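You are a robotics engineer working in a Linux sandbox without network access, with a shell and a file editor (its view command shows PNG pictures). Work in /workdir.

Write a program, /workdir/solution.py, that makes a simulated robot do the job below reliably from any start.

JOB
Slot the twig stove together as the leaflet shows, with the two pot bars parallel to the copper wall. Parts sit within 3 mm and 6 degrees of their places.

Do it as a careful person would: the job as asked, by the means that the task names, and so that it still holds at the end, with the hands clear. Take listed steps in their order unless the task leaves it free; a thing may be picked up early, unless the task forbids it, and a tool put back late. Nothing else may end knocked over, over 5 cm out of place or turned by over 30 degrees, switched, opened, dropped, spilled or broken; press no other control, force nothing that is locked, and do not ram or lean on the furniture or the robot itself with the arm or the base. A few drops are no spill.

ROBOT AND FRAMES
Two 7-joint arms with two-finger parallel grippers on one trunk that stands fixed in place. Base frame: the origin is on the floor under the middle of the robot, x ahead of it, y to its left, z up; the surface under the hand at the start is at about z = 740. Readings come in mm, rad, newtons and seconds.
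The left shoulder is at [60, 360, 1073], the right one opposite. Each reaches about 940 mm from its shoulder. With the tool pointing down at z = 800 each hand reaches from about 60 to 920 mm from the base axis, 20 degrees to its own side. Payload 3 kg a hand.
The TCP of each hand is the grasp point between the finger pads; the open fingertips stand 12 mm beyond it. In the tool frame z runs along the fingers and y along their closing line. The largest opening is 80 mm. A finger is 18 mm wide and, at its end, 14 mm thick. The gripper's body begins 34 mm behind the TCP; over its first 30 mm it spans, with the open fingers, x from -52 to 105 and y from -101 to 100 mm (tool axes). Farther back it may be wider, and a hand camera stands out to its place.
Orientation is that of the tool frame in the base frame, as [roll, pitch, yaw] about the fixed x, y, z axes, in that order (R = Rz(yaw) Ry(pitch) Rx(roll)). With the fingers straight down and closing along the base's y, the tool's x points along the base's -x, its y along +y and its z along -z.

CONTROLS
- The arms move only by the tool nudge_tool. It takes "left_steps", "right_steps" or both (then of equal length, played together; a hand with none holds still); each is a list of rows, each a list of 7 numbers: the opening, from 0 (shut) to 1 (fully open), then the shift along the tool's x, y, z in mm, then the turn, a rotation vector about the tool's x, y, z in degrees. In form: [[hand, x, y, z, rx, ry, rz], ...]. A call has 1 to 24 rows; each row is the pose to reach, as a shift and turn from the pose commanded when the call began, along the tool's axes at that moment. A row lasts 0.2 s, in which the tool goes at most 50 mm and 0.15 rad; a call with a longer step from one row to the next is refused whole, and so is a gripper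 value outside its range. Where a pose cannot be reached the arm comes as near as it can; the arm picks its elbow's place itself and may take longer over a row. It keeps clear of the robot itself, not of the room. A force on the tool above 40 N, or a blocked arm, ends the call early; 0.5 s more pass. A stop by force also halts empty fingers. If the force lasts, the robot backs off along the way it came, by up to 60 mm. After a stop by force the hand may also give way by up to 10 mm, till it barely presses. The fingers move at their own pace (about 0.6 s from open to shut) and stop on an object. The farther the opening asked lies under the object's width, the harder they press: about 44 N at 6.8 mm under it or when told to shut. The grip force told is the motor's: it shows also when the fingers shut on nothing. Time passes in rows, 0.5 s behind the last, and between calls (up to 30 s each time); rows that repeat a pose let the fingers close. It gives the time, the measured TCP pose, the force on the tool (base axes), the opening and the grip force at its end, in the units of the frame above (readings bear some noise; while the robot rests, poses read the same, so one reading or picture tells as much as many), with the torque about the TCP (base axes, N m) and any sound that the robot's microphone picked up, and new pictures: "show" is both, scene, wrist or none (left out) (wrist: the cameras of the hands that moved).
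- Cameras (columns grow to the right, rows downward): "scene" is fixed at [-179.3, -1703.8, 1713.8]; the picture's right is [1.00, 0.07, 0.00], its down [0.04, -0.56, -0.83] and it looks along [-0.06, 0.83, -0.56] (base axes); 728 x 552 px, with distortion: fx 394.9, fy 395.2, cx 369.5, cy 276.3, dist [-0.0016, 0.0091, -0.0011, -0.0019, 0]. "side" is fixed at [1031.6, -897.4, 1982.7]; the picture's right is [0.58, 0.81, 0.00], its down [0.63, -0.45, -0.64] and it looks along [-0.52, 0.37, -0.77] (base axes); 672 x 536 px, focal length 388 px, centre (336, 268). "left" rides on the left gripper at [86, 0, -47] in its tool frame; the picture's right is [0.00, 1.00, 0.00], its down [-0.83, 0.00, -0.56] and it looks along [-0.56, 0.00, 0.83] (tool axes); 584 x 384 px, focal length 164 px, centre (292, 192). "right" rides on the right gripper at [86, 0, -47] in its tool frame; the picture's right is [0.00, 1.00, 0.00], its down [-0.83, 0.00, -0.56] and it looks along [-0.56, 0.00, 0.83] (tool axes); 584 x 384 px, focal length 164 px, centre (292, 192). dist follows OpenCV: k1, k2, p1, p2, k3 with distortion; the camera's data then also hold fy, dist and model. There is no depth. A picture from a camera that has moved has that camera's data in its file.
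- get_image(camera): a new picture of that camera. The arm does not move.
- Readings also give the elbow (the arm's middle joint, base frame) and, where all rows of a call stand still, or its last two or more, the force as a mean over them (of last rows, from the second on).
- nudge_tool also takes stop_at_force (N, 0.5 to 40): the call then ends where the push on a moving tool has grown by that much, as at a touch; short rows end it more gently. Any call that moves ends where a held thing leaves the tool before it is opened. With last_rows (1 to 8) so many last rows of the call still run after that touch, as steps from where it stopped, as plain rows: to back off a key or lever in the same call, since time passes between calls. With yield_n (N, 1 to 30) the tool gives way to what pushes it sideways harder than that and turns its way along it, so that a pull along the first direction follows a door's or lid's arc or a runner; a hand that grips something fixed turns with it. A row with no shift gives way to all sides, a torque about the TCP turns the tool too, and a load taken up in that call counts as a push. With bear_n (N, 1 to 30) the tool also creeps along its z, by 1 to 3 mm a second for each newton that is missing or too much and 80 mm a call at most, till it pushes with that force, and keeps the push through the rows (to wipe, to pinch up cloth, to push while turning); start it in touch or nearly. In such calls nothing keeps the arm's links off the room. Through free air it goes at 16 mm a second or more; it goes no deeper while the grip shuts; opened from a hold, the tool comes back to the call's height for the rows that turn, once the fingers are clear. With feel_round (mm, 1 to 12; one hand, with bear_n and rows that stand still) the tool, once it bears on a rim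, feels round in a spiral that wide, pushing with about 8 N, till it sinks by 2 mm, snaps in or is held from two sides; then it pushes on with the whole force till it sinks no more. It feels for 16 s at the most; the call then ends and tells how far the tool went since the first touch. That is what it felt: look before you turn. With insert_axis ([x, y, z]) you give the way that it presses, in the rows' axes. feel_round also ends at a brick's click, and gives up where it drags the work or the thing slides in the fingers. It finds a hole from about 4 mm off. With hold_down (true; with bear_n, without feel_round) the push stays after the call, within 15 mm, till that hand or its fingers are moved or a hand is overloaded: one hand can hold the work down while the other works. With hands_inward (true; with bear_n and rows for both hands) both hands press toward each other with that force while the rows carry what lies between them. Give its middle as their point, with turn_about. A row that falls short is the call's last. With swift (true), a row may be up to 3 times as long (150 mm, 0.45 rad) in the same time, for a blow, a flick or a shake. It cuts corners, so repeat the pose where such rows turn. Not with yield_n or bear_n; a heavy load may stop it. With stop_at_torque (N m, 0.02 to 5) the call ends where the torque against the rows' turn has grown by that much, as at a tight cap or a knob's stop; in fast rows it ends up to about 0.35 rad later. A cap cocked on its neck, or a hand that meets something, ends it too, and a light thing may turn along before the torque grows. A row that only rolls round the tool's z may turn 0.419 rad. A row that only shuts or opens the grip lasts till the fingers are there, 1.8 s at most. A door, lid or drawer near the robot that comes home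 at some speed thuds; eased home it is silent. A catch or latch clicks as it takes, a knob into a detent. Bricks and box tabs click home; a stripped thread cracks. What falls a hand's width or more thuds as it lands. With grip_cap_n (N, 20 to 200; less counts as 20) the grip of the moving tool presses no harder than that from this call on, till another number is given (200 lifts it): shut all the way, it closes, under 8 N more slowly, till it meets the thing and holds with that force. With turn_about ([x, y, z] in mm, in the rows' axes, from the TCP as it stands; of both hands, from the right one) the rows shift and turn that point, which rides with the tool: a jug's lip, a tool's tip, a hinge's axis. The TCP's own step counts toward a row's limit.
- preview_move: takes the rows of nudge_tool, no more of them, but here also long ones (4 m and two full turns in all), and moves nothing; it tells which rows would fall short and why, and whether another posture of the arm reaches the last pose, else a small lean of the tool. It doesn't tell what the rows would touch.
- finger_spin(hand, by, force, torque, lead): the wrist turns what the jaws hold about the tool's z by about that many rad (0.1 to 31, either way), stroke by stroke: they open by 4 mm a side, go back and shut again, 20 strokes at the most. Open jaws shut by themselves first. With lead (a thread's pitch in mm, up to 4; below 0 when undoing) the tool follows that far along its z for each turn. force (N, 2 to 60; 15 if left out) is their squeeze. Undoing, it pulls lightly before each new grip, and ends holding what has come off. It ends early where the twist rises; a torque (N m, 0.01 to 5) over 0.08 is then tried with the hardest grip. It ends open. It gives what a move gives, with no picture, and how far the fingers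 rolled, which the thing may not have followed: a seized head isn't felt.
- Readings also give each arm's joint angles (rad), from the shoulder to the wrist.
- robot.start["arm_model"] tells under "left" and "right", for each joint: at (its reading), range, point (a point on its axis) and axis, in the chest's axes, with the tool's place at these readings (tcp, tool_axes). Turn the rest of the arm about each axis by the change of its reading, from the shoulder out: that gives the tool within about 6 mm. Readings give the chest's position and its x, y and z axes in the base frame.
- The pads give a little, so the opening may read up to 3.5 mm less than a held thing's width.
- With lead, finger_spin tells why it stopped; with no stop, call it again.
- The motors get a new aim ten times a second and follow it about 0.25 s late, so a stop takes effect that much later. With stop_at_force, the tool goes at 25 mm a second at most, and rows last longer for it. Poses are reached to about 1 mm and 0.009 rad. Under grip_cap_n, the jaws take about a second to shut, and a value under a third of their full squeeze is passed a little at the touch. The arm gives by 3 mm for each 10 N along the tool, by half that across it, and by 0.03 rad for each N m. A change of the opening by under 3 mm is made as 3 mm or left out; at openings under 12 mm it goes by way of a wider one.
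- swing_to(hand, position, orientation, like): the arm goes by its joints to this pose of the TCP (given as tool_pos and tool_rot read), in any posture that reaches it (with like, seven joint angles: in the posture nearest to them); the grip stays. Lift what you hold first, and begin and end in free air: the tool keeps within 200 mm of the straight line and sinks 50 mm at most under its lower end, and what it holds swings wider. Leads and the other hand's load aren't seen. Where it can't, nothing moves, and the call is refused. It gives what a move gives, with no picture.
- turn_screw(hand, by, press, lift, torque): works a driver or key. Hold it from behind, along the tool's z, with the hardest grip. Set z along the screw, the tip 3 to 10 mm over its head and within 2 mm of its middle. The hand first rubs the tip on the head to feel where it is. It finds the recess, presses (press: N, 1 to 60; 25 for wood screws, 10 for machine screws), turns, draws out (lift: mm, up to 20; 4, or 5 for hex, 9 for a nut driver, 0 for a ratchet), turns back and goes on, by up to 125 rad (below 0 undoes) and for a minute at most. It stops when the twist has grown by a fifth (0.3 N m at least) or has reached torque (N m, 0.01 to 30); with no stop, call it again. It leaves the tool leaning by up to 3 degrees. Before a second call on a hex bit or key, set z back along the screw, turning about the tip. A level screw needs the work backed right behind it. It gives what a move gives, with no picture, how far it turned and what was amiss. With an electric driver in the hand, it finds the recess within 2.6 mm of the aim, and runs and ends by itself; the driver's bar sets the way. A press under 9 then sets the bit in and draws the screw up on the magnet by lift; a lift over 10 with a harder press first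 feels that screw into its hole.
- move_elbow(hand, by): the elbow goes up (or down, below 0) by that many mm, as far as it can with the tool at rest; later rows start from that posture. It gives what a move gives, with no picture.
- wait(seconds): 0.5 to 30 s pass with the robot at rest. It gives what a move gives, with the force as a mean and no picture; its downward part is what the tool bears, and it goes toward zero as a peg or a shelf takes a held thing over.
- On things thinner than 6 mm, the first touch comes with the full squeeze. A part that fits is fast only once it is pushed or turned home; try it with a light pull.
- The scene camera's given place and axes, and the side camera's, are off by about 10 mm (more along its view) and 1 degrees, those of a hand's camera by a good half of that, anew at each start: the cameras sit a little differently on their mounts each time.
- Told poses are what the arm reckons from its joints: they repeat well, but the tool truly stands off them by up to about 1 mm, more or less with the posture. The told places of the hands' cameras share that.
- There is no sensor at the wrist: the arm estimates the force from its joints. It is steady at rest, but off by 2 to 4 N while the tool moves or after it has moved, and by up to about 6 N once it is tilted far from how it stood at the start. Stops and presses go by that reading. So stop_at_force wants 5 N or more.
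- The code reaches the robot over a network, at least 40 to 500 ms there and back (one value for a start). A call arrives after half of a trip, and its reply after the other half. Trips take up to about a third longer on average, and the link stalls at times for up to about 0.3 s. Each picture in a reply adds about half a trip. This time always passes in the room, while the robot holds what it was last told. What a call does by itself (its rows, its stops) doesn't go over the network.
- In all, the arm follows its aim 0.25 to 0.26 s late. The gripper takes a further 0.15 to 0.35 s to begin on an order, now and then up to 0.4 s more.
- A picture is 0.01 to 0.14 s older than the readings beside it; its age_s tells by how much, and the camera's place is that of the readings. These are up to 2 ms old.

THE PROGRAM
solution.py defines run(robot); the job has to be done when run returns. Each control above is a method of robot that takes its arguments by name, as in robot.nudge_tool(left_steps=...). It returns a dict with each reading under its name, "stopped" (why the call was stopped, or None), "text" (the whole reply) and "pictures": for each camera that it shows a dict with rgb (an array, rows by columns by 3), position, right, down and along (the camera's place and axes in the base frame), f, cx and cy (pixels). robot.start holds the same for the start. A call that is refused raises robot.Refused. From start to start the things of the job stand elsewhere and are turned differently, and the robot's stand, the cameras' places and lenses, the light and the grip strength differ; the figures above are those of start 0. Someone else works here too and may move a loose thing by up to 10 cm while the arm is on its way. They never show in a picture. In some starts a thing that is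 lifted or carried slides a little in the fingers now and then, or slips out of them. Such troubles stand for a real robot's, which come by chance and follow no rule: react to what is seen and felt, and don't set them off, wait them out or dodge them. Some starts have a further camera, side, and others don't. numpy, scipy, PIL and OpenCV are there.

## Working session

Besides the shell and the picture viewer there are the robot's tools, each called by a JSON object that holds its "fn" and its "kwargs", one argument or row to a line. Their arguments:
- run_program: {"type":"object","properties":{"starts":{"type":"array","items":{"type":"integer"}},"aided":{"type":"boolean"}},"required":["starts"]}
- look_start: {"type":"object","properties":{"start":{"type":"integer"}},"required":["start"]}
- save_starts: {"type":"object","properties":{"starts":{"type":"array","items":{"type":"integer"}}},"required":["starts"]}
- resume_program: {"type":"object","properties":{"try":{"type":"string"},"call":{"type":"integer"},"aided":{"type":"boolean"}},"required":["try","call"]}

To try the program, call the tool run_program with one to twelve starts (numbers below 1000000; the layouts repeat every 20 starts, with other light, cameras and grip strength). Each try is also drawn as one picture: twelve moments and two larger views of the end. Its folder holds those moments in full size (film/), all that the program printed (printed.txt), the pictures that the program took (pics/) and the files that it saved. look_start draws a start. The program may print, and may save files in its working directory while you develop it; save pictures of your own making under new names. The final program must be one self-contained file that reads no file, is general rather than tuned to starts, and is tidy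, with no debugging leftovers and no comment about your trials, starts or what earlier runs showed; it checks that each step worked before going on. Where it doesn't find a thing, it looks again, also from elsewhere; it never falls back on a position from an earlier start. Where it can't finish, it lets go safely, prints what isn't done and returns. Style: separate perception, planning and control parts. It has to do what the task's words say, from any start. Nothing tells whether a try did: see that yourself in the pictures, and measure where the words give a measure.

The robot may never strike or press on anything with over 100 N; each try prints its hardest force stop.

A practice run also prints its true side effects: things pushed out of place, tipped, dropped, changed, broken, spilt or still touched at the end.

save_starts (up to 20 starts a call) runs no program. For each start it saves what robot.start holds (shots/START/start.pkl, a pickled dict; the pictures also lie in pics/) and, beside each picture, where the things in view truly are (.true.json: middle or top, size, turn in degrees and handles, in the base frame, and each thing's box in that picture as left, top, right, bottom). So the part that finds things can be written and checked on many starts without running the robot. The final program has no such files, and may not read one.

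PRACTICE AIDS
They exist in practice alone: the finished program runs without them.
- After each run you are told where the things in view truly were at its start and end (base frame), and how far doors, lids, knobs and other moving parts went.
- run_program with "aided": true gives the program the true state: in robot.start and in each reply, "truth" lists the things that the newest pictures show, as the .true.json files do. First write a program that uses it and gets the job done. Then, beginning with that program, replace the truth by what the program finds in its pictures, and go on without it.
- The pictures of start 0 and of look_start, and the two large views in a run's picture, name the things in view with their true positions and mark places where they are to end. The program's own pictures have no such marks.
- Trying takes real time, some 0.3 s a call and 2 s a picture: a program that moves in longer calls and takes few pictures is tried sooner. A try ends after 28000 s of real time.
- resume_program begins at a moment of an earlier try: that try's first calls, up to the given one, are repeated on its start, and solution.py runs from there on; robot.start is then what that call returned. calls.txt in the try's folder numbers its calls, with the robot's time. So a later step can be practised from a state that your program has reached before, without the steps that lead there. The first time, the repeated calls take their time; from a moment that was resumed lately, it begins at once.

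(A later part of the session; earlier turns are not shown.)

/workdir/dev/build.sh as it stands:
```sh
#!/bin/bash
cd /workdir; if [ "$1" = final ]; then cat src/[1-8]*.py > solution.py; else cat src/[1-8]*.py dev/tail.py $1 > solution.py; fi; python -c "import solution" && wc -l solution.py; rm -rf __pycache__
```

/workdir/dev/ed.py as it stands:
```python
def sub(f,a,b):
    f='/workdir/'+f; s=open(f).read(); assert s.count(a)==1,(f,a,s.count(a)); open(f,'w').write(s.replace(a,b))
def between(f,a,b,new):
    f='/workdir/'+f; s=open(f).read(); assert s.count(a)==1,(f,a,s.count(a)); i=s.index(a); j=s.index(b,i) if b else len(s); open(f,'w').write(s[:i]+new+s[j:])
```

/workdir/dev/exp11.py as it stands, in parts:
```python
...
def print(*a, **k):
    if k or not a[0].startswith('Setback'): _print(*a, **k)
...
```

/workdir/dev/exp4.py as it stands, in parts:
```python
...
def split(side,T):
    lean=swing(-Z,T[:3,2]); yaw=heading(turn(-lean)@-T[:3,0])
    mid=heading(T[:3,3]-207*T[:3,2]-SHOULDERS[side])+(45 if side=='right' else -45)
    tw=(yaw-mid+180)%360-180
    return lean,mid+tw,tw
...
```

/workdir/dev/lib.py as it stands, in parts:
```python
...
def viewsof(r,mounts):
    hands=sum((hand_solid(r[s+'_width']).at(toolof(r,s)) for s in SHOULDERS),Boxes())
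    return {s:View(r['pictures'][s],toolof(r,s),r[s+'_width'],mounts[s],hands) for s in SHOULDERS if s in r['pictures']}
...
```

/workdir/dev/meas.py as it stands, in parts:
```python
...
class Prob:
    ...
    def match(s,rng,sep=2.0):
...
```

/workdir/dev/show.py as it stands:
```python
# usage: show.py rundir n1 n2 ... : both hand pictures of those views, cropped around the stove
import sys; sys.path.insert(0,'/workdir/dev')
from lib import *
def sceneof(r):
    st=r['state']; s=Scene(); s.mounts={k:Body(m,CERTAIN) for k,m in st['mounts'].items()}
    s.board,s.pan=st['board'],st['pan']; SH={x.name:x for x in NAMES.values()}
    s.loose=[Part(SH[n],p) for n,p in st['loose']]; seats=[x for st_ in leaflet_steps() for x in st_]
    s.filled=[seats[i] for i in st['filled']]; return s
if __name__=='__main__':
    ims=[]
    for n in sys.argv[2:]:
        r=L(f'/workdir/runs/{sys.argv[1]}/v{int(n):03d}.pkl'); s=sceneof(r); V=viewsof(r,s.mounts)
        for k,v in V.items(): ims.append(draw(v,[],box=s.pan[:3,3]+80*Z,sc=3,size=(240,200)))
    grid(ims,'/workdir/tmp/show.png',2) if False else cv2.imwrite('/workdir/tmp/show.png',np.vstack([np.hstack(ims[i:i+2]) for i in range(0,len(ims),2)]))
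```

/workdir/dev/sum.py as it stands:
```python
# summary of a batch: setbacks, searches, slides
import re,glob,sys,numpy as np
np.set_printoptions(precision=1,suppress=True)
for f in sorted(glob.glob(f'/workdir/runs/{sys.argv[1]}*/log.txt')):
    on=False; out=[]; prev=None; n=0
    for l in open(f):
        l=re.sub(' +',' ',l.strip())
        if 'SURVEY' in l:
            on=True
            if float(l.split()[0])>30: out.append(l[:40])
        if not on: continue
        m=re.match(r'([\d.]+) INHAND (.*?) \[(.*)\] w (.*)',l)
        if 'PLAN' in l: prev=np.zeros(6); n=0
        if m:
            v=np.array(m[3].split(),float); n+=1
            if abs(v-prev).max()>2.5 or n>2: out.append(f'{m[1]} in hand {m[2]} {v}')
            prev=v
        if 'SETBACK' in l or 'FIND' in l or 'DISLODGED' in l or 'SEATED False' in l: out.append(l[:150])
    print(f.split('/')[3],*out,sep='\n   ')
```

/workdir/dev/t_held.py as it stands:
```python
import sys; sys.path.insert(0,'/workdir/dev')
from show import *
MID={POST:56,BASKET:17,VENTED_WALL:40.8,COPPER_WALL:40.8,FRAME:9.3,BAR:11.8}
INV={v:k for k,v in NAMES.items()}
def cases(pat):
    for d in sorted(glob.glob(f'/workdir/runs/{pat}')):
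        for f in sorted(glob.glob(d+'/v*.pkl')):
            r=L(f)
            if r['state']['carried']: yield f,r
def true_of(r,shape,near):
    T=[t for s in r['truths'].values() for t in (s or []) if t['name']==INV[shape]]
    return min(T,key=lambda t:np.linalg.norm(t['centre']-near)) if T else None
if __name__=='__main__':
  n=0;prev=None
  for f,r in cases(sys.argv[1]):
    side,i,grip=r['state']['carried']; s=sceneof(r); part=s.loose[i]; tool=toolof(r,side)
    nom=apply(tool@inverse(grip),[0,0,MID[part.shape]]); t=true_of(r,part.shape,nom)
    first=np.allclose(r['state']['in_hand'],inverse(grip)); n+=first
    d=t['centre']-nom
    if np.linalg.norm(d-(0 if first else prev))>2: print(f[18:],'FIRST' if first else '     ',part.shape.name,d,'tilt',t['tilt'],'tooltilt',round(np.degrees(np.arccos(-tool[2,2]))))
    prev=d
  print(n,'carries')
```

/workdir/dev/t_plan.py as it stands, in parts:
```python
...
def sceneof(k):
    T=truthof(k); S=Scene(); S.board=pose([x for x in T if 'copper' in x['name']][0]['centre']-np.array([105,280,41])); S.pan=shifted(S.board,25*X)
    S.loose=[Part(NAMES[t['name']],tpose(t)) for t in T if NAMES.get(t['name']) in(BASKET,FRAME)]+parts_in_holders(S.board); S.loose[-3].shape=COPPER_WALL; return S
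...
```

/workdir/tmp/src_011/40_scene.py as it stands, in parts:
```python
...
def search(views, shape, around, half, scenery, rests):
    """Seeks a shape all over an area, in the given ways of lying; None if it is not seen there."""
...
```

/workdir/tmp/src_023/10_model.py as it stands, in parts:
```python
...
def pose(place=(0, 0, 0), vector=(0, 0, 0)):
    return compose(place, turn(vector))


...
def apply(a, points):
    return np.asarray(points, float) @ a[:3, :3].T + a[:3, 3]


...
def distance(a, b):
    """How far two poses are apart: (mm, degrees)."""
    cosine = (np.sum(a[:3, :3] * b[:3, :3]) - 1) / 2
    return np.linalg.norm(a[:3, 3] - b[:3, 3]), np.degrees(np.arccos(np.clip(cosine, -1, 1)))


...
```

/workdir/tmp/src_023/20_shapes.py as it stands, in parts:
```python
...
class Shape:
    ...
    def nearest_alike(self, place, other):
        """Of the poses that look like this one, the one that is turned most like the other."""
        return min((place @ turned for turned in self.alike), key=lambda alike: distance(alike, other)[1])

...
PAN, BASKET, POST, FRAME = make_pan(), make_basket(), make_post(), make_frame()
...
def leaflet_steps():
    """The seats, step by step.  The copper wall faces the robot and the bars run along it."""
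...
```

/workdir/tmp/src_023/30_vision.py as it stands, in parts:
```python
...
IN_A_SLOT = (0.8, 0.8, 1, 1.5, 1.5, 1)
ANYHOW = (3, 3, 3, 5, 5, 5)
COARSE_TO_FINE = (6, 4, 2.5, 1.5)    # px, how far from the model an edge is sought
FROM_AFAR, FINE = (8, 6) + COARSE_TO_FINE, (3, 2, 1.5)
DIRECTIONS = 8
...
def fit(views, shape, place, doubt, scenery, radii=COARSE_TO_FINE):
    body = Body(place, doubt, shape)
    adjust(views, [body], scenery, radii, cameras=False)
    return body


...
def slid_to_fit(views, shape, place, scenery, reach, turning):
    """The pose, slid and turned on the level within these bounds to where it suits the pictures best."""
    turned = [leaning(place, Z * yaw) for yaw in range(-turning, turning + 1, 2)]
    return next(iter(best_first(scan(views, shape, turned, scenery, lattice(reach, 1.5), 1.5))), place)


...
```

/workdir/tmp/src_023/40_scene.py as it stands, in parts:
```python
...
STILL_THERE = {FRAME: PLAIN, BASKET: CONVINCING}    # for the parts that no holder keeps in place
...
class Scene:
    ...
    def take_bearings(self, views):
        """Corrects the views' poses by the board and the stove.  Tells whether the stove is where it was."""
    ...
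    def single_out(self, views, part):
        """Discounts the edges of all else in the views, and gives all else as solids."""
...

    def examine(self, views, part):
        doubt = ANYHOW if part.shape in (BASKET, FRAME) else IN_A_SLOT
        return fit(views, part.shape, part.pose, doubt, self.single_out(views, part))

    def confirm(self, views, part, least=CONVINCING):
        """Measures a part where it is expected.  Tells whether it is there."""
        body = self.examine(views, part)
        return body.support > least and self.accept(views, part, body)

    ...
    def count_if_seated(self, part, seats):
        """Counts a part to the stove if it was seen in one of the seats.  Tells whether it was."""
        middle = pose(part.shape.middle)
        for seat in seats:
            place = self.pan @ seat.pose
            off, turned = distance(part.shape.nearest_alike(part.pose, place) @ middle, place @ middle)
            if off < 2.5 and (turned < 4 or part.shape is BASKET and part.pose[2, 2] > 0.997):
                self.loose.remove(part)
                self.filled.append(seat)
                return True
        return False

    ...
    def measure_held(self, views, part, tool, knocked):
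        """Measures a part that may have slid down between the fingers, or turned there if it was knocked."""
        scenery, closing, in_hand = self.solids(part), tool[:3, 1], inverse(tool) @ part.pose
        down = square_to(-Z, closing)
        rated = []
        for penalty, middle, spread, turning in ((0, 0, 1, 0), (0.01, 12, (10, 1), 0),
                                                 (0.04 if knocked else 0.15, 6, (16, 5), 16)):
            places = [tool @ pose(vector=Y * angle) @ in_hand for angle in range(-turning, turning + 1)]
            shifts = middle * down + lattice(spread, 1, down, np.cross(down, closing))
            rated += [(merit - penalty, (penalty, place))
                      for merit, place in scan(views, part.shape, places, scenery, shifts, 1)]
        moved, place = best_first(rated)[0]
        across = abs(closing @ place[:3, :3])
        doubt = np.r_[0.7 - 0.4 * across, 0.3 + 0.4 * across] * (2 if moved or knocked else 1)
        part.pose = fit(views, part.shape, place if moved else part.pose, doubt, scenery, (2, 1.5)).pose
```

{"fn": "run_program", "kwargs": {
  "starts": [100,101,102,103,104,105,106,107,108,109,110,111],
  "aided": true
}}

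```text
start 100: the program ran to its end; ended at 571 s after 286 calls; force stops 0; side effects: none; picture: runs/024_start100/film.png
truly, at the start (base frame, mm): black fire basket middle [612.0, 51.0, 766.0], turned -31.0 degrees; grooved corner post middle [634.0, -55.0, 805.0], turned -90.0 degrees; grooved corner post middle [634.0, -115.0, 805.0], turned -90.0 degrees; grooved corner post middle [634.0, -175.0, 805.0], turned -90.0 degrees; grooved corner post middle [634.0, -235.0, 805.0], turned -90.0 degrees; vented stove wall middle [640.0, 360.0, 790.0], turned -90.0 degrees; vented stove wall middle [705.0, 360.0, 790.0], turned -90.0 degrees; vented stove wall middle [770.0, 360.0, 790.0], turned -90.0 degrees; copper feed wall middle [834.0, 360.0, 790.0], turned -90.0 degrees; black top frame middle [779.0, -95.0, 758.0], turned -90.0 degrees; pot bar middle [779.0, -205.0, 761.0], turned 0.0 degrees; pot bar middle [779.0, -260.0, 761.0], turned 0.0 degrees; twig stove board middle [729.0, 80.0, 751.0], turned -90.0 degrees; square ash pan middle [754.0, 80.0, 765.0], turned -90.0 degrees
truly, at the end (base frame, mm): black fire basket middle [754.0, 80.0, 778.0], turned -1.0 degrees; grooved corner post middle [808.0, 135.0, 817.0], turned 0.0 degrees; grooved corner post middle [700.0, 26.0, 817.0], turned -90.0 degrees; grooved corner post middle [700.0, 134.0, 817.0], turned 180.0 degrees; grooved corner post middle [808.0, 26.0, 817.0], turned 180.0 degrees; vented stove wall middle [808.0, 80.0, 822.0], turned -90.0 degrees; vented stove wall middle [753.0, 26.0, 822.0], turned 0.0 degrees; vented stove wall middle [754.0, 134.0, 822.0], turned 0.0 degrees; copper feed wall middle [700.0, 81.0, 822.0], turned -90.0 degrees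; black top frame middle [754.0, 80.0, 873.0], turned -90.0 degrees; pot bar middle [776.0, 80.0, 879.0], turned 90.0 degrees; pot bar middle [731.0, 80.0, 879.0], turned 90.0 degrees
Setback: stopped in row 2 (right hand): the held thing left the tool; the commanded pose is now the measured one
The stove is assembled.

start 101: the program ran to its end; ended at 525 s after 280 calls; force stops 0; side effects: none; picture: runs/024_start101/film.png
truly, at the start (base frame, mm): black fire basket middle [834.0, 222.0, 766.0], turned -121.0 degrees; grooved corner post middle [684.0, -55.0, 805.0], turned -90.0 degrees; grooved corner post middle [684.0, -115.0, 805.0], turned -90.0 degrees; grooved corner post middle [684.0, -175.0, 805.0], turned -90.0 degrees; grooved corner post middle [684.0, -235.0, 805.0], turned -90.0 degrees; vented stove wall middle [690.0, 360.0, 790.0], turned -90.0 degrees; vented stove wall middle [755.0, 360.0, 790.0], turned -90.0 degrees; vented stove wall middle [820.0, 360.0, 790.0], turned -90.0 degrees; copper feed wall middle [884.0, 360.0, 790.0], turned -90.0 degrees; black top frame middle [849.0, -103.0, 758.0], turned -172.0 degrees; pot bar middle [829.0, -205.0, 761.0], turned 0.0 degrees; pot bar middle [829.0, -260.0, 761.0], turned 0.0 degrees; square ash pan middle [804.0, 80.0, 765.0], turned -90.0 degrees; twig stove board middle [779.0, 80.0, 751.0], turned -90.0 degrees
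truly, at the end (base frame, mm): black fire basket middle [763.0, 81.0, 778.0], turned -149.0 degrees; grooved corner post middle [816.0, 137.0, 817.0], turned -89.0 degrees; grooved corner post middle [708.0, 135.0, 817.0], turned -179.0 degrees; grooved corner post middle [710.0, 27.0, 817.0], turned -89.0 degrees; grooved corner post middle [818.0, 28.0, 817.0], turned -179.0 degrees; vented stove wall middle [817.0, 82.0, 822.0], turned -89.0 degrees; vented stove wall middle [763.0, 28.0, 822.0], turned 1.0 degrees; vented stove wall middle [762.0, 135.0, 822.0], turned 1.0 degrees; copper feed wall middle [709.0, 82.0, 822.0], turned -89.0 degrees; black top frame middle [762.0, 82.0, 873.0], turned -89.0 degrees; pot bar middle [784.0, 82.0, 879.0], turned 91.0 degrees; pot bar middle [741.0, 81.0, 878.0], turned 91.0 degrees
The stove is assembled.

start 102: the program ran to its end; ended at 446 s after 267 calls; force stops 0; side effects: none; picture: runs/024_start102/film.png
truly, at the start (base frame, mm): black fire basket middle [755.0, 63.0, 766.0], turned -171.0 degrees; grooved corner post middle [634.0, -205.0, 805.0], turned -90.0 degrees; grooved corner post middle [634.0, -265.0, 805.0], turned -90.0 degrees; grooved corner post middle [634.0, -325.0, 805.0], turned -90.0 degrees; grooved corner post middle [634.0, -385.0, 805.0], turned -90.0 degrees; vented stove wall middle [640.0, 210.0, 790.0], turned -90.0 degrees; vented stove wall middle [705.0, 210.0, 790.0], turned -90.0 degrees; vented stove wall middle [770.0, 210.0, 790.0], turned -90.0 degrees; copper feed wall middle [834.0, 210.0, 790.0], turned -90.0 degrees; black top frame middle [779.0, -245.0, 758.0], turned -90.0 degrees; pot bar middle [779.0, -355.0, 761.0],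 turned 0.0 degrees; pot bar middle [779.0, -410.0, 761.0], turned 0.0 degrees; twig stove board middle [729.0, -70.0, 751.0], turned -90.0 degrees; square ash pan middle [754.0, -70.0, 765.0], turned -90.0 degrees
truly, at the end (base frame, mm): black fire basket middle [754.0, -70.0, 778.0], turned 116.0 degrees; grooved corner post middle [700.0, -16.0, 817.0], turned -90.0 degrees; grooved corner post middle [700.0, -124.0, 817.0], turned -90.0 degrees; grooved corner post middle [808.0, -15.0, 817.0], turned -180.0 degrees; grooved corner post middle [808.0, -123.0, 817.0], turned -180.0 degrees; vented stove wall middle [808.0, -70.0, 822.0], turned -90.0 degrees; vented stove wall middle [754.0, -124.0, 822.0], turned 0.0 degrees; vented stove wall middle [754.0, -15.0, 822.0], turned 0.0 degrees; copper feed wall middle [700.0, -69.0, 822.0], turned -90.0 degrees; black top frame middle [755.0, -70.0, 872.0], turned -90.0 degrees; pot bar middle [733.0, -70.0, 878.0], turned 90.0 degrees; pot bar middle [777.0, -69.0, 878.0], turned 90.0 degrees
The stove is assembled.

start 103: the program ran to its end; ended at 483 s after 278 calls; force stops 0; side effects: none; picture: runs/024_start103/film.png
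truly, at the start (base frame, mm): black fire basket middle [610.0, -10.0, 766.0], turned 54.0 degrees; grooved corner post middle [634.0, -105.0, 805.0], turned -90.0 degrees; grooved corner post middle [634.0, -165.0, 805.0], turned -90.0 degrees; grooved corner post middle [634.0, -225.0, 805.0], turned -90.0 degrees; grooved corner post middle [634.0, -285.0, 805.0], turned -90.0 degrees; vented stove wall middle [640.0, 310.0, 790.0], turned -90.0 degrees; vented stove wall middle [705.0, 310.0, 790.0], turned -90.0 degrees; vented stove wall middle [770.0, 310.0, 790.0], turned -90.0 degrees; copper feed wall middle [834.0, 310.0, 790.0], turned -90.0 degrees; black top frame middle [747.0, -156.0, 758.0], turned 70.0 degrees; pot bar middle [779.0, -255.0, 761.0], turned 0.0 degrees; pot bar middle [779.0, -310.0, 761.0], turned 0.0 degrees; twig stove board middle [729.0, 30.0, 751.0], turned -90.0 degrees; square ash pan middle [754.0, 30.0, 765.0], turned -90.0 degrees
truly, at the end (base frame, mm): black fire basket middle [754.0, 30.0, 778.0], turned 149.0 degrees; grooved corner post middle [808.0, 85.0, 817.0], turned 0.0 degrees; grooved corner post middle [700.0, -24.0, 817.0], turned -90.0 degrees; grooved corner post middle [700.0, 84.0, 817.0], turned -180.0 degrees; grooved corner post middle [808.0, -24.0, 817.0], turned 180.0 degrees; vented stove wall middle [809.0, 30.0, 822.0], turned -90.0 degrees; vented stove wall middle [754.0, -23.0, 822.0], turned 0.0 degrees; vented stove wall middle [755.0, 84.0, 822.0], turned 0.0 degrees; copper feed wall middle [700.0, 31.0, 822.0], turned -90.0 degrees; black top frame middle [755.0, 31.0, 872.0], turned 90.0 degrees; pot bar middle [776.0, 31.0, 878.0], turned 90.0 degrees; pot bar middle [733.0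, 31.0, 878.0], turned 90.0 degrees
Setback: the vented wall is not seen where it was
The stove is assembled.

start 104: the program ran to its end; ended at 441 s after 264 calls; force stops 0; side effects: none; picture: runs/024_start104/film.png
truly, at the start (base frame, mm): black fire basket middle [616.0, 83.0, 766.0], turned 121.0 degrees; grooved corner post middle [484.0, -205.0, 805.0], turned -90.0 degrees; grooved corner post middle [484.0, -265.0, 805.0], turned -90.0 degrees; grooved corner post middle [484.0, -325.0, 805.0], turned -90.0 degrees; grooved corner post middle [484.0, -385.0, 805.0], turned -90.0 degrees; vented stove wall middle [490.0, 210.0, 790.0], turned -90.0 degrees; vented stove wall middle [555.0, 210.0, 790.0], turned -90.0 degrees; vented stove wall middle [620.0, 210.0, 790.0], turned -90.0 degrees; copper feed wall middle [684.0, 210.0, 790.0], turned -90.0 degrees; black top frame middle [629.0, -245.0, 758.0], turned -90.0 degrees; pot bar middle [629.0, -355.0, 761.0], turned 0.0 degrees; pot bar middle [629.0, -410.0, 761.0], turned 0.0 degrees; square ash pan middle [604.0, -70.0, 765.0], turned -90.0 degrees; twig stove board middle [579.0, -70.0, 751.0], turned -90.0 degrees
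truly, at the end (base frame, mm): black fire basket middle [604.0, -70.0, 778.0], turned -129.0 degrees; grooved corner post middle [658.0, -124.0, 817.0], turned -90.0 degrees; grooved corner post middle [658.0, -16.0, 817.0], turned -90.0 degrees; grooved corner post middle [550.0, -124.0, 817.0], turned -90.0 degrees; grooved corner post middle [550.0, -16.0, 817.0], turned -90.0 degrees; vented stove wall middle [604.0, -16.0, 822.0], turned 0.0 degrees; vented stove wall middle [604.0, -124.0, 822.0], turned 0.0 degrees; vented stove wall middle [658.0, -69.0, 822.0], turned -90.0 degrees; copper feed wall middle [550.0, -69.0, 822.0], turned -90.0 degrees; black top frame middle [604.0, -70.0, 873.0], turned -90.0 degrees; pot bar middle [583.0, -69.0, 879.0], turned 90.0 degrees; pot bar middle [626.0, -69.0, 879.0], turned 90.0 degrees; teal pack towel middle [616.0, -812.0, 761.0], its own corners [[712.0, -731.0, 741.0], [686.0, -805.0, 741.0], [575.0, -914.0, 758.0], [632.0, -741.0, 747.0]], 22% lying open
The stove is assembled.

start 105: the program ran to its end; ended at 517 s after 289 calls; force stops 0; side effects: none; picture: runs/024_start105/film.png
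truly, at the start (base frame, mm): black fire basket middle [468.0, 182.0, 764.0], turned 103.0 degrees; grooved corner post middle [534.0, -55.0, 805.0], turned -90.0 degrees; grooved corner post middle [534.0, -115.0, 805.0], turned -90.0 degrees; grooved corner post middle [534.0, -175.0, 805.0], turned -90.0 degrees; grooved corner post middle [534.0, -235.0, 805.0], turned -90.0 degrees; vented stove wall middle [540.0, 360.0, 790.0], turned -90.0 degrees; vented stove wall middle [605.0, 360.0, 790.0], turned -90.0 degrees; vented stove wall middle [670.0, 360.0, 790.0], turned -90.0 degrees; copper feed wall middle [734.0, 360.0, 790.0], turned -90.0 degrees; black top frame middle [684.0, -73.0, 758.0], turned -179.0 degrees; pot bar middle [679.0, -205.0, 761.0], turned 0.0 degrees; pot bar middle [679.0, -260.0, 761.0], turned 0.0 degrees; square ash pan middle [654.0, 80.0, 765.0], turned -90.0 degrees; twig stove board middle [629.0, 80.0, 751.0], turned -90.0 degrees; twig stove leaflet middle [921.0, 16.0, 873.0], turned -85.0 degrees
truly, at the end (base frame, mm): black fire basket middle [655.0, 80.0, 778.0], turned 141.0 degrees; grooved corner post middle [708.0, 26.0, 817.0], turned -90.0 degrees; grooved corner post middle [600.0, 26.0, 817.0], turned -90.0 degrees; grooved corner post middle [600.0, 135.0, 817.0], turned -90.0 degrees; grooved corner post middle [708.0, 134.0, 817.0], turned 180.0 degrees; vented stove wall middle [654.0, 135.0, 822.0], turned 0.0 degrees; vented stove wall middle [654.0, 27.0, 822.0], turned 0.0 degrees; vented stove wall middle [708.0, 80.0, 822.0], turned -90.0 degrees; copper feed wall middle [600.0, 81.0, 822.0], turned -90.0 degrees; black top frame middle [654.0, 81.0, 872.0], turned -90.0 degrees; pot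 bar middle [676.0, 81.0, 878.0], turned 90.0 degrees; pot bar middle [632.0, 81.0, 878.0], turned 90.0 degrees
Setback: stopped in row 6 (left hand): the held thing left the tool; the commanded pose is now the measured one
The stove is assembled.

start 106: the program ran to its end; ended at 516 s after 277 calls; force stops 0; side effects: none; picture: runs/024_start106/film.png
truly, at the start (base frame, mm): black fire basket middle [628.0, 181.0, 766.0], turned -102.0 degrees; grooved corner post middle [534.0, -105.0, 805.0], turned -90.0 degrees; grooved corner post middle [534.0, -165.0, 805.0], turned -90.0 degrees; grooved corner post middle [534.0, -225.0, 805.0], turned -90.0 degrees; grooved corner post middle [534.0, -285.0, 805.0], turned -90.0 degrees; vented stove wall middle [540.0, 310.0, 790.0], turned -90.0 degrees; vented stove wall middle [605.0, 310.0, 790.0], turned -90.0 degrees; vented stove wall middle [670.0, 310.0, 790.0], turned -90.0 degrees; copper feed wall middle [734.0, 310.0, 790.0], turned -90.0 degrees; black top frame middle [667.0, -139.0, 758.0], turned -80.0 degrees; pot bar middle [679.0, -255.0, 761.0], turned 0.0 degrees; pot bar middle [679.0, -310.0, 761.0], turned 0.0 degrees; square ash pan middle [654.0, 30.0, 765.0], turned -90.0 degrees; twig stove board middle [629.0, 30.0, 751.0], turned -90.0 degrees; twig stove leaflet middle [914.0, -74.0, 873.0], turned -87.0 degrees
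truly, at the end (base frame, mm): black fire basket middle [655.0, 30.0, 778.0], turned -8.0 degrees; grooved corner post middle [708.0, -24.0, 817.0], turned -90.0 degrees; grooved corner post middle [708.0, 84.0, 817.0], turned 90.0 degrees; grooved corner post middle [600.0, -24.0, 817.0], turned -90.0 degrees; grooved corner post middle [600.0, 84.0, 817.0], turned -90.0 degrees; vented stove wall middle [654.0, 84.0, 822.0], turned 0.0 degrees; vented stove wall middle [654.0, -24.0, 822.0], turned 0.0 degrees; vented stove wall middle [708.0, 30.0, 822.0], turned -90.0 degrees; copper feed wall middle [600.0, 31.0, 822.0], turned -90.0 degrees; black top frame middle [653.0, 30.0, 872.0], turned -90.0 degrees; pot bar middle [676.0, 31.0, 878.0], turned 90.0 degrees; pot bar middle [631.0, 30.0, 878.0], turned 90.0 degrees
Setback: the top frame is not seen where it was
The stove is assembled.

start 107: the program ran to its end; ended at 487 s after 296 calls; force stops 0; side effects: none; picture: runs/024_start107/film.png
truly, at the start (base frame, mm): black fire basket middle [524.0, -70.0, 765.0], turned -132.0 degrees; grooved corner post middle [584.0, -155.0, 805.0], turned -90.0 degrees; grooved corner post middle [584.0, -215.0, 805.0], turned -90.0 degrees; grooved corner post middle [584.0, -275.0, 805.0], turned -90.0 degrees; grooved corner post middle [584.0, -335.0, 805.0], turned -90.0 degrees; vented stove wall middle [590.0, 260.0, 790.0], turned -90.0 degrees; vented stove wall middle [655.0, 260.0, 790.0], turned -90.0 degrees; vented stove wall middle [720.0, 260.0, 790.0], turned -90.0 degrees; copper feed wall middle [784.0, 260.0, 790.0], turned -90.0 degrees; black top frame middle [729.0, -195.0, 758.0], turned -90.0 degrees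; pot bar middle [729.0, -305.0, 761.0], turned 0.0 degrees; pot bar middle [729.0, -360.0, 761.0], turned 0.0 degrees; square ash pan middle [704.0, -20.0, 765.0], turned -90.0 degrees; twig stove board middle [679.0, -20.0, 751.0], turned -90.0 degrees; twig stove leaflet middle [981.0, -13.0, 873.0], turned -93.0 degrees
truly, at the end (base frame, mm): black fire basket middle [704.0, -20.0, 778.0], turned -177.0 degrees; grooved corner post middle [758.0, -74.0, 817.0], turned -90.0 degrees; grooved corner post middle [650.0, -74.0, 817.0], turned -90.0 degrees; grooved corner post middle [650.0, 35.0, 817.0], turned -90.0 degrees; grooved corner post middle [758.0, 35.0, 817.0], turned -180.0 degrees; vented stove wall middle [758.0, -20.0, 822.0], turned -90.0 degrees; vented stove wall middle [704.0, -74.0, 822.0], turned 0.0 degrees; vented stove wall middle [704.0, 35.0, 822.0], turned 0.0 degrees; copper feed wall middle [650.0, -19.0, 822.0], turned -90.0 degrees; black top frame middle [703.0, -19.0, 873.0], turned -90.0 degrees; pot bar middle [726.0, -19.0, 879.0], turned 90.0 degrees; pot bar middle [682.0, -19.0, 879.0], turned 90.0 degrees
Setback: the vented wall is not seen in its place
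The stove is assembled.

start 108: the program ran to its end; ended at 453 s after 268 calls; force stops 0; side effects: none; picture: runs/024_start108/film.png
truly, at the start (base frame, mm): black fire basket middle [486.0, 201.0, 766.0], turned -33.0 degrees; grooved corner post middle [534.0, -55.0, 805.0], turned -90.0 degrees; grooved corner post middle [534.0, -115.0, 805.0], turned -90.0 degrees; grooved corner post middle [534.0, -175.0, 805.0], turned -90.0 degrees; grooved corner post middle [534.0, -235.0, 805.0], turned -90.0 degrees; vented stove wall middle [540.0, 360.0, 790.0], turned -90.0 degrees; vented stove wall middle [605.0, 360.0, 790.0], turned -90.0 degrees; vented stove wall middle [670.0, 360.0, 790.0], turned -90.0 degrees; copper feed wall middle [734.0, 360.0, 790.0], turned -90.0 degrees; black top frame middle [655.0, -98.0, 758.0], turned 48.0 degrees; pot bar middle [679.0, -205.0, 761.0], turned 0.0 degrees; pot bar middle [679.0, -260.0, 761.0], turned 0.0 degrees; twig stove board middle [629.0, 80.0, 751.0], turned -90.0 degrees; square ash pan middle [654.0, 80.0, 765.0], turned -90.0 degrees
truly, at the end (base frame, mm): black fire basket middle [653.0, 80.0, 778.0], turned -3.0 degrees; grooved corner post middle [708.0, 26.0, 817.0], turned -90.0 degrees; grooved corner post middle [600.0, 26.0, 817.0], turned -90.0 degrees; grooved corner post middle [600.0, 134.0, 817.0], turned -90.0 degrees; grooved corner post middle [708.0, 134.0, 817.0], turned 180.0 degrees; vented stove wall middle [654.0, 134.0, 822.0], turned 0.0 degrees; vented stove wall middle [654.0, 26.0, 822.0], turned 0.0 degrees; vented stove wall middle [708.0, 79.0, 822.0], turned -90.0 degrees; copper feed wall middle [600.0, 80.0, 822.0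], turned -90.0 degrees; black top frame middle [653.0, 80.0, 873.0], turned 90.0 degrees; pot bar middle [675.0, 80.0, 879.0], turned 90.0 degrees; pot bar middle [632.0, 80.0, 879.0], turned 90.0 degrees
The stove is assembled.

start 109: the program ran to its end; ended at 473 s after 267 calls; force stops 0; side effects: none; picture: runs/024_start109/film.png
truly, at the start (base frame, mm): black fire basket middle [525.0, 6.0, 766.0], turned 84.0 degrees; grooved corner post middle [584.0, -205.0, 805.0], turned -90.0 degrees; grooved corner post middle [584.0, -265.0, 805.0], turned -90.0 degrees; grooved corner post middle [584.0, -325.0, 805.0], turned -90.0 degrees; grooved corner post middle [584.0, -385.0, 805.0], turned -90.0 degrees; vented stove wall middle [590.0, 210.0, 790.0], turned -90.0 degrees; vented stove wall middle [655.0, 210.0, 790.0], turned -90.0 degrees; vented stove wall middle [720.0, 210.0, 790.0], turned -90.0 degrees; copper feed wall middle [784.0, 210.0, 790.0], turned -90.0 degrees; black top frame middle [729.0, -245.0, 758.0], turned -90.0 degrees; pot bar middle [729.0, -355.0, 761.0], turned 0.0 degrees; pot bar middle [729.0, -410.0, 761.0], turned 0.0 degrees; square ash pan middle [704.0, -70.0, 765.0], turned -90.0 degrees; twig stove board middle [679.0, -70.0, 751.0], turned -90.0 degrees; twig stove leaflet middle [962.0, -175.0, 873.0], turned -95.0 degrees
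truly, at the end (base frame, mm): black fire basket middle [704.0, -70.0, 778.0], turned 164.0 degrees; grooved corner post middle [758.0, -123.0, 817.0], turned -90.0 degrees; grooved corner post middle [650.0, -124.0, 817.0], turned -90.0 degrees; grooved corner post middle [650.0, -16.0, 817.0], turned -90.0 degrees; grooved corner post middle [758.0, -16.0, 817.0], turned 180.0 degrees; vented stove wall middle [704.0, -15.0, 822.0], turned 0.0 degrees; vented stove wall middle [758.0, -70.0, 822.0], turned -90.0 degrees; vented stove wall middle [704.0, -123.0, 822.0], turned 0.0 degrees; copper feed wall middle [650.0, -70.0, 822.0], turned -90.0 degrees; black top frame middle [703.0, -70.0, 872.0], turned -90.0 degrees; pot bar middle [726.0, -69.0, 878.0], turned 90.0 degrees; pot bar middle [682.0, -70.0, 878.0], turned 90.0 degrees
The stove is assembled.

start 110: the program ran to its end; ended at 516 s after 289 calls; force stops 0; side effects: none; picture: runs/024_start110/film.png
truly, at the start (base frame, mm): black fire basket middle [676.0, 195.0, 766.0], turned -173.0 degrees; grooved corner post middle [584.0, -105.0, 805.0], turned -90.0 degrees; grooved corner post middle [584.0, -165.0, 805.0], turned -90.0 degrees; grooved corner post middle [584.0, -225.0, 805.0], turned -90.0 degrees; grooved corner post middle [584.0, -285.0, 805.0], turned -90.0 degrees; vented stove wall middle [590.0, 310.0, 790.0], turned -90.0 degrees; vented stove wall middle [655.0, 310.0, 790.0], turned -90.0 degrees; vented stove wall middle [720.0, 310.0, 790.0], turned -90.0 degrees; copper feed wall middle [784.0, 310.0, 790.0], turned -90.0 degrees; black top frame middle [729.0, -145.0, 758.0], turned -90.0 degrees; pot bar middle [729.0, -255.0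, 761.0], turned 0.0 degrees; pot bar middle [729.0, -310.0, 761.0], turned 0.0 degrees; square ash pan middle [704.0, 30.0, 765.0], turned -90.0 degrees; twig stove board middle [679.0, 30.0, 751.0], turned -90.0 degrees; twig stove leaflet middle [973.0, 120.0, 873.0], turned -100.0 degrees
truly, at the end (base frame, mm): black fire basket middle [704.0, 29.0, 778.0], turned -80.0 degrees; grooved corner post middle [650.0, -24.0, 817.0], turned -90.0 degrees; grooved corner post middle [650.0, 84.0, 817.0], turned -90.0 degrees; grooved corner post middle [758.0, 84.0, 817.0], turned 180.0 degrees; grooved corner post middle [758.0, -24.0, 817.0], turned 180.0 degrees; vented stove wall middle [704.0, 84.0, 822.0], turned 0.0 degrees; vented stove wall middle [758.0, 29.0, 822.0], turned -90.0 degrees; vented stove wall middle [704.0, -24.0, 822.0], turned 0.0 degrees; copper feed wall middle [650.0, 31.0, 822.0], turned -90.0 degrees; black top frame middle [704.0, 30.0, 872.0], turned -90.0 degrees; pot bar middle [726.0, 30.0, 878.0], turned 90.0 degrees; pot bar middle [682.0, 30.0, 878.0], turned 90.0 degrees
Setback: stopped in row 3 (left hand): the held thing left the tool; the commanded pose is now the measured one
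Setback: the pot bar is not seen in its place
The stove is assembled.

start 111: the program ran to its end; ended at 589 s after 324 calls; force stops 0; side effects: none; picture: runs/024_start111/film.png
truly, at the start (base frame, mm): black fire basket middle [590.0, 164.0, 766.0], turned -71.0 degrees; grooved corner post middle [634.0, -105.0, 805.0], turned -90.0 degrees; grooved corner post middle [634.0, -165.0, 805.0], turned -90.0 degrees; grooved corner post middle [634.0, -225.0, 805.0], turned -90.0 degrees; grooved corner post middle [634.0, -285.0, 805.0], turned -90.0 degrees; vented stove wall middle [640.0, 310.0, 790.0], turned -90.0 degrees; vented stove wall middle [705.0, 310.0, 790.0], turned -90.0 degrees; vented stove wall middle [770.0, 310.0, 790.0], turned -90.0 degrees; copper feed wall middle [834.0, 310.0, 790.0], turned -90.0 degrees; black top frame middle [806.0, -146.0, 758.0], turned 99.0 degrees; pot bar middle [779.0, -255.0, 761.0], turned 0.0 degrees; pot bar middle [779.0, -310.0, 761.0], turned 0.0 degrees; square ash pan middle [754.0, 30.0, 765.0], turned -90.0 degrees; twig stove board middle [729.0, 30.0, 751.0], turned -90.0 degrees
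truly, at the end (base frame, mm): black fire basket middle [754.0, 31.0, 778.0], turned 58.0 degrees; grooved corner post middle [808.0, 84.0, 817.0], turned 0.0 degrees; grooved corner post middle [700.0, 84.0, 817.0], turned 180.0 degrees; grooved corner post middle [700.0, -24.0, 817.0], turned -90.0 degrees; grooved corner post middle [808.0, -24.0, 817.0], turned 180.0 degrees; vented stove wall middle [808.0, 30.0, 822.0], turned -90.0 degrees; vented stove wall middle [754.0, -23.0, 822.0], turned 0.0 degrees; vented stove wall middle [754.0, 84.0, 822.0], turned 0.0 degrees; copper feed wall middle [700.0, 31.0, 822.0], turned -90.0 degrees; black top frame middle [753.0, 31.0, 873.0], turned 90.0 degrees; pot bar middle [776.0, 30.0, 879.0], turned 90.0 degrees; pot bar middle [731.0, 31.0, 879.0], turned 90.0 degrees
Setback: stopped in row 5 (left hand): the held thing left the tool; the commanded pose is now the measured one
Setback: the corner post is not seen in its place
Setback: the copper wall is not seen in its place
Setback: stopped in row 4 (right hand): the held thing left the tool; the commanded pose is now the measured one
The stove is assembled.
```

```bash
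cd /workdir; python dev/sum.py 024 | awk '{$1=$1};1' | cut -c1-110 | grep -v "SEATED False"; for k in 103 106 107 110 111; do grep -B3 "SETBACK.*not seen" runs/024_start$k/log.txt | grep -v SETBACK | awk '{$1=$1};1' | cut -c1-120; done
```

```text
024_start100
401.7 SETBACK in send stopped in row 2 (right hand): the held thing left the tool; the commanded pose is now t
427.4 FIND top frame True [777.66 -94.79 748.49 0.02 -0.05 90.23]
024_start101
024_start102
024_start103
265.5 SETBACK in pick_up the vented wall is not seen where it was
286.0 FIND vented wall True [769.92 310.2 748.24 0.98 -1.4 -90.41]
313.8 in hand vented wall [ 1.3 0. 14.7 0.2 -0.7 -0. ]
382.2 in hand top frame [ 0.7 0.2 7. -1.3 0.2 -0.4]
444.1 in hand pot bar [ 0.8 -0.3 3.2 0.2 -0.1 0.1]
024_start104
024_start105
312.5 SETBACK in send stopped in row 6 (left hand): the held thing left the tool; the commanded pose is now th
334.0 FIND copper wall True [734.17 360.8 748.43 1.9 -2.18 -90.06]
475.8 in hand pot bar [ 0.8 -0.1 2.9 0.2 -0.1 0.1]
024_start106
360.8 SETBACK in pick_up the top frame is not seen where it was
382.1 FIND top frame True [ 623.56 -126.94 748.42 -0.02 0.19 98.28]
024_start107
202.1 SETBACK in check the vented wall is not seen in its place
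225.1 FIND vented wall True [758.91 -19.35 778.34 0.36 -0.7 -89.99]
024_start108
024_start109
024_start110
173.5 in hand corner post [-0.3 -0. 11.4 0.2 -0. 0. ]
303.2 SETBACK in send stopped in row 3 (left hand): the held thing left the tool; the commanded pose is now th
324.1 FIND copper wall True [783.98 310. 748.18 -1.73 1.6 -90.01]
465.0 SETBACK in check the pot bar is not seen in its place
486.4 FIND pot bar True [681.69 30.21 866.39 0.23 -0.23 -90.03]
024_start111
45.0 SETBACK in send stopped in row 5 (left hand): the held thing left the tool; the commanded pose is now the
69.4 FIND fire basket True [590.77 163.3 747.92 -1.26 -0.44 -5.2 ]
245.6 SETBACK in check the corner post is not seen in its place
263.8 FIND corner post True [700.01 84.55 760.66 -0.21 -0.11 0.24]
399.2 SETBACK in check the copper wall is not seen in its place
416.6 FIND copper wall True [698.74 30.91 781.62 -0.4 0.52 -90.07]
438.5 SETBACK in send stopped in row 4 (right hand): the held thing left the tool; the commanded pose is now t
464.2 FIND top frame True [ 792.76 -149.21 748.4 -0.11 0.04 98.7 ]
517.0 in hand pot bar [ 0.6 -0.1 2.5 -0.2 -0.4 -0.2]
265.5 views 27
265.5 fit board 0.92/299 | stove 0.87/186 [ 0.3 -0.1 -0.18 -0.05 -0.02 0.07] tools 0.2/0.09 0.3/0.10
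265.5 fit vented wall 0.30/78 [-0.34 -1.62 -0.63 -0.3 -0.35 -1.29]
360.8 views 34
360.8 fit board 0.87/172 | stove 0.74/152 [ 0.28 0.26 -0.24 0.05 0.02 0.21] tools 0.6/0.11 0.6/0.04
360.8 fit top frame 0.06/181 [-1.66 0.59 -0.63 -3.92 -6.81 -2.32]
202.1 fit board 0.84/166 | stove 0.89/481 [ 0.04 -0.06 -0.09 -0.07 -0.06 -0.01] tools 0.4/0.06 0.4/0.14
202.1 fit vented wall 0.75/31 [-0.06 1.84 -3.35 1.21 -0.18 0.17]
202.1 SEATED False vented wall [-0.13 1.8 -3.35 1.21 -0.18 0.18]
465.0 fit board 0.78/306 | stove 0.85/272 [-0.15 -0.2 -0.15 -0.04 -0. 0.09] tools 0.6/0.09 0.5/0.14
465.0 fit pot bar 0.80/63 [ 0.29 -0.02 -2.62 0.88 0.32 0.16]
465.0 SEATED False pot bar [-0.53 0.18 -2.62 -0.88 -0.32 0.07]
245.6 fit board 0.78/291 | stove 0.82/309 [-0.26 -0.07 -0.18 0.07 0.12 -0.02] tools 0.9/0.18 0.9/0.07
245.6 fit corner post 0.65/39 [-0.08 -0.07 -0.11 0.11 -2.95 -0.08]
245.6 SEATED False corner post [ 0.16 -0.02 -0.11 0.11 -2.95 -0.06]
--
399.2 fit board 0.90/273 | stove 0.79/320 [ 0.06 0.07 -0.25 0.04 0.1 -0.09] tools 1.1/0.05 1.0/0.10
399.2 fit copper wall 0.88/53 [ 0.18 -2.37 2.47 -1.38 0.03 -0.42]
399.2 SEATED False copper wall [ 0.34 -2.43 2.47 -1.38 0.03 -0.33]
```

```bash
cd /workdir/dev; cat > t_exam.py <<'E'
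from t_held import *
import re
from multiprocessing import Pool
def one(d):
    out=[]; lines=open(d+'/log.txt').read().split('\n'); seats=sum(leaflet_steps(),[])
    for i,l in enumerate(lines):
        if ' views ' not in l or i+3>=len(lines): continue
        m=re.match(r' *[\d.]+ +fit (.*?) [\d.]+/',lines[i+2])
        if not m or m[1]=='board' or 'INHAND' in lines[i+3] or ' fit ' in lines[i+3]: continue
        f=d+f'/v{int(l.split()[-1]):03d}.pkl'; r=L(f); s=sceneof(r); st=r['state']
        if len(r['pictures'])<2: continue
        V=list(viewsof(r,s.mounts).values()); s.take_bearings(V)
        if 'SEATED' in lines[i+3]:
            kind='check'; part=s.loose[st['astray']]; mid=pose(part.shape.middle)
            part.pose=part.shape.nearest_alike(s.pan@min((x for x in seats if x.shape is part.shape),key=lambda x:distance(s.pan@x.pose@mid,part.pose@mid)[0]).pose,part.pose)
        else:
            kind='pick'; pl=[x for x in lines[:i] if 'PLAN' in x][-1]; p=np.array(re.search(r'array\(\[(.*?)\]',pl)[1].split(','),float)
            part=min((x for x in s.loose if x.shape.name==m[1]),key=lambda x:np.linalg.norm(x.pose[:3,3]-p[:3]))
        t=true_of(r,part.shape,part.middle); sh=part.shape
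        if kind=='check' or not t: t=apply(part.pose,Z*MID[sh])
        else: t=np.array(t['centre'])
        if np.linalg.norm(t-part.middle)>10: continue
        sc=s.single_out(V,part); doubt = ANYHOW if part.shape in (BASKET, FRAME) else IN_A_SLOT
        B=[fit(V,sh,part.pose,doubt,sc,ra) for ra in (COARSE_TO_FINE,FINE,(2,2,1.5))]
        out.append((kind+' '+sh.name,[np.linalg.norm(apply(b.pose,Z*MID[sh])-t) for b in B],[b.support for b in B],f[14:]))
    return out
if __name__=='__main__':
    R=sum(Pool(2).map(one,sorted(d for p in sys.argv[1:] for d in glob.glob('/workdir/runs/'+p)),1),[])
    for n in sorted({r[0] for r in R}):
        E,S=(np.array([r[k] for r in R if r[0]==n]) for k in (1,2))
        print(n,len(E),'err',E.mean(0),'max',E.max(0),'sup',S.mean(0),'min',S.min(0))
E
time OMP_NUM_THREADS=1 timeout 570 python t_exam.py '016*' '024*'
```

```text
check copper wall 24 err [1.32 1.21 1.18] max [2.86 1.78 1.83] sup [0.85 0.83 0.84] min [0.75 0.68 0.7 ]
check corner post 96 err [0.53 0.49 0.49] max [2.94 1.97 1.89] sup [0.76 0.76 0.76] min [0.57 0.59 0.59]
check fire basket 24 err [0.83 0.83 0.81] max [1.54 1.96 1.95] sup [0.74 0.73 0.75] min [0.56 0.54 0.65]
check pot bar 48 err [0.95 0.88 0.89] max [2.49 2.2  1.49] sup [0.86 0.86 0.86] min [0.74 0.76 0.72]
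check vented wall 73 err [0.95 0.87 0.84] max [2.67 2.42 2.25] sup [0.85 0.85 0.84] min [0.66 0.66 0.57]
pick copper wall 26 err [0.76 0.69 0.69] max [1.32 1.3  1.29] sup [0.82 0.84 0.84] min [0.61 0.74 0.73]
pick corner post 96 err [0.85 0.81 0.8 ] max [3.6  2.15 1.97] sup [0.81 0.8  0.8 ] min [0.61 0.6  0.6 ]
pick fire basket 25 err [0.68 0.69 0.69] max [1.18 1.11 1.21] sup [0.81 0.83 0.83] min [0.7  0.68 0.64]
pick pot bar 48 err [1.7  1.65 1.59] max [3.01 3.3  2.7 ] sup [0.72 0.72 0.72] min [0.48 0.51 0.51]
pick top frame 50 err [0.71 0.71 0.71] max [1.71 1.71 1.71] sup [0.9 0.9 0.9] min [0.74 0.73 0.73]
pick vented wall 75 err [1.71 1.68 1.45] max [3.2  3.33 3.36] sup [0.71 0.72 0.71] min [0.3  0.51 0.48]
real	1m33.350s
user	2m57.213s
sys	0m4.258s
```

```bash
cd /workdir; cat > /tmp/e.py <<'E'
import sys; sys.path.insert(0,'/workdir/dev')
from ed import *
f='src/40_scene.py'
between(f,'    def examine(self','    def confirm(','''    def examine(self, views, part):
        shape, scenery = part.shape, self.single_out(views, part)
        if shape in STILL_THERE:
            return fit(views, shape, slid_to_fit(views, shape, part.pose, scenery, 6, 2), ANYHOW, scenery, CLOSE)
        return fit(views, shape, part.pose, IN_A_SLOT, scenery, CLOSE)

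''')
sub(f,'doubt, scenery, (2, 1.5)).pose','doubt, scenery, CLOSE).pose')
between(f,'        middle = pose(part.shape.middle)\n','                self.loose.remove(part)','''        for seat in seats:
            place = self.pan @ seat.pose
            *aside, above = part.middle - apply(place, part.shape.middle)
            turned = distance(part.shape.nearest_alike(part.pose, place), place)[1]
            level = turned < 4 or part.shape is BASKET and part.pose[2, 2] > 0.997
            if np.hypot(*aside) < 2.8 and -4 < above < 2.5 and level:
''')
sub('src/30_vision.py','FROM_AFAR, FINE = (8, 6) + COARSE_TO_FINE, (3, 2, 1.5)','FROM_AFAR, FINE, CLOSE = (8, 6) + COARSE_TO_FINE, (3, 2, 1.5), (2, 2, 1.5)')
sub('dev/t_exam.py',"B=[fit(V,sh,part.pose,doubt,sc,ra) for ra in (COARSE_TO_FINE,FINE,(2,2,1.5))]","B=[s.examine(V,part)]")
E
python /tmp/e.py; cd dev; OMP_NUM_THREADS=1 timeout 570 python t_exam.py '016*' '024*' '022*' | grep "basket\|frame"; python tru.py 024_start111 frame 42 43 44 45 46 47 48 49 50; grep -A3 "INHAND pot bar" ../runs/024_start103/log.txt | sed 's/ j \[.*//' | awk '{$1=$1};1' | cut -c1-110
```

```text
42 [[806.0, -146.0, 758.0], 99.0, 0, [749.0, 768.0]]
43 [[806.0, -146.0, 758.0], 99.0, 0, [749.0, 768.0]]
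44 [[806.0, -146.0, 758.0], 99.0, 0, [749.0, 768.0]]
45 [[793.0, -149.0, 758.0], 99.0, 0, [749.0, 768.0]]
46 [[793.0, -149.0, 758.0], 99.0, 0, [749.0, 768.0]]
47 [[793.0, -149.0, 758.0], 99.0, 0, [749.0, 768.0]]
48 [[793.0, -149.0, 758.0], 99.0, 0, [749.0, 768.0]]
49 [[752.0, 32.0, 905.0], 90.0, 0, [895.0, 915.0]]
50 [[754.0, 30.0, 898.0], 90.0, 0, [888.0, 908.0]]
412.6 INHAND pot bar [ 0.25 0.07 -0.83 0.05 -0.14 -0.04] w 3.6
414.1 mv r 1 7.0 [776.3 30.7 924.6] err [ 0.15 -0.1 0.46] 0.3 w 3.6 F [-1.2, 0.2, 2.0]
415.2 mv r 2 7.0 [776.1 30.7 910.8] err [-0.05 -0.1 -0.34] 0.3 w 3.6 F [-1.0, 0.0, 0.0]
416.9 mv r 3 7.0 TOUCH [776.2 30.3 893.7] err [ 0.05 -0.5 4.06] 0.3 w 3.6 F [-0.9, 0.8, 1.1]
--
444.1 INHAND pot bar [ 0.75 -0.29 3.21 0.16 -0.08 0.05] w 3.2
445.7 mv r 1 7.0 [731.8 30.9 928. ] err [-0.18 0.06 0.37] 0.3 w 3.2 F [-1.4, 0.8, 0.1]
446.8 mv r 2 7.0 [731.6 31.5 913.9] err [-0.38 0.66 -0.73] 0.4 w 3.2 F [0.5, 0.2, 1.3]
448.3 mv r 3 7.0 [732.5 30.9 896.8] err [0.52 0.06 3.67] 0.4 w 3.2 F [-1.1, -0.4, 6.1]multiprocessing.pool.RemoteTraceback: 
"""
Traceback (most recent call last):
  File "/workdir/dev/t_exam.py", line 17, in one
    kind='pick'; pl=[x for x in lines[:i] if 'PLAN' in x][-1]; p=np.array(re.search(r'array\(\[(.*?)\]',pl)[1].split(','),float)
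                                                                          ~~~~~~~~~~~~~~~~~~~~~~~~~~~~~~~~~^^^
TypeError: 'NoneType' object is not subscriptable
"""

The above exception was the direct cause of the following exception:

Traceback (most recent call last):
  File "/workdir/dev/t_exam.py", line 28, in <module>
    R=sum(Pool(2).map(one,sorted(d for p in sys.argv[1:] for d in glob.glob('/workdir/runs/'+p)),1),[])
          ~~~~~~~~~~~^^^^^^^^^^^^^^^^^^^^^^^^^^^^^^^^^^^^^^^^^^^^^^^^^^^^^^^^^^^^^^^^^^^^^^^^^^^^^^
TypeError: 'NoneType' object is not subscriptable
```

```bash
cd /workdir/dev; OMP_NUM_THREADS=1 timeout 570 python t_exam.py '016*' '024*' | grep "basket\|frame"; cd ..; dev/build.sh
```

```text
check fire basket 24 err [0.84] max [1.9] sup [0.76] min [0.62]
pick fire basket 25 err [0.71] max [1.31] sup [0.83] min [0.71]
pick top frame 50 err [0.71] max [1.71] sup [0.9] min [0.73]
2022 solution.py
```

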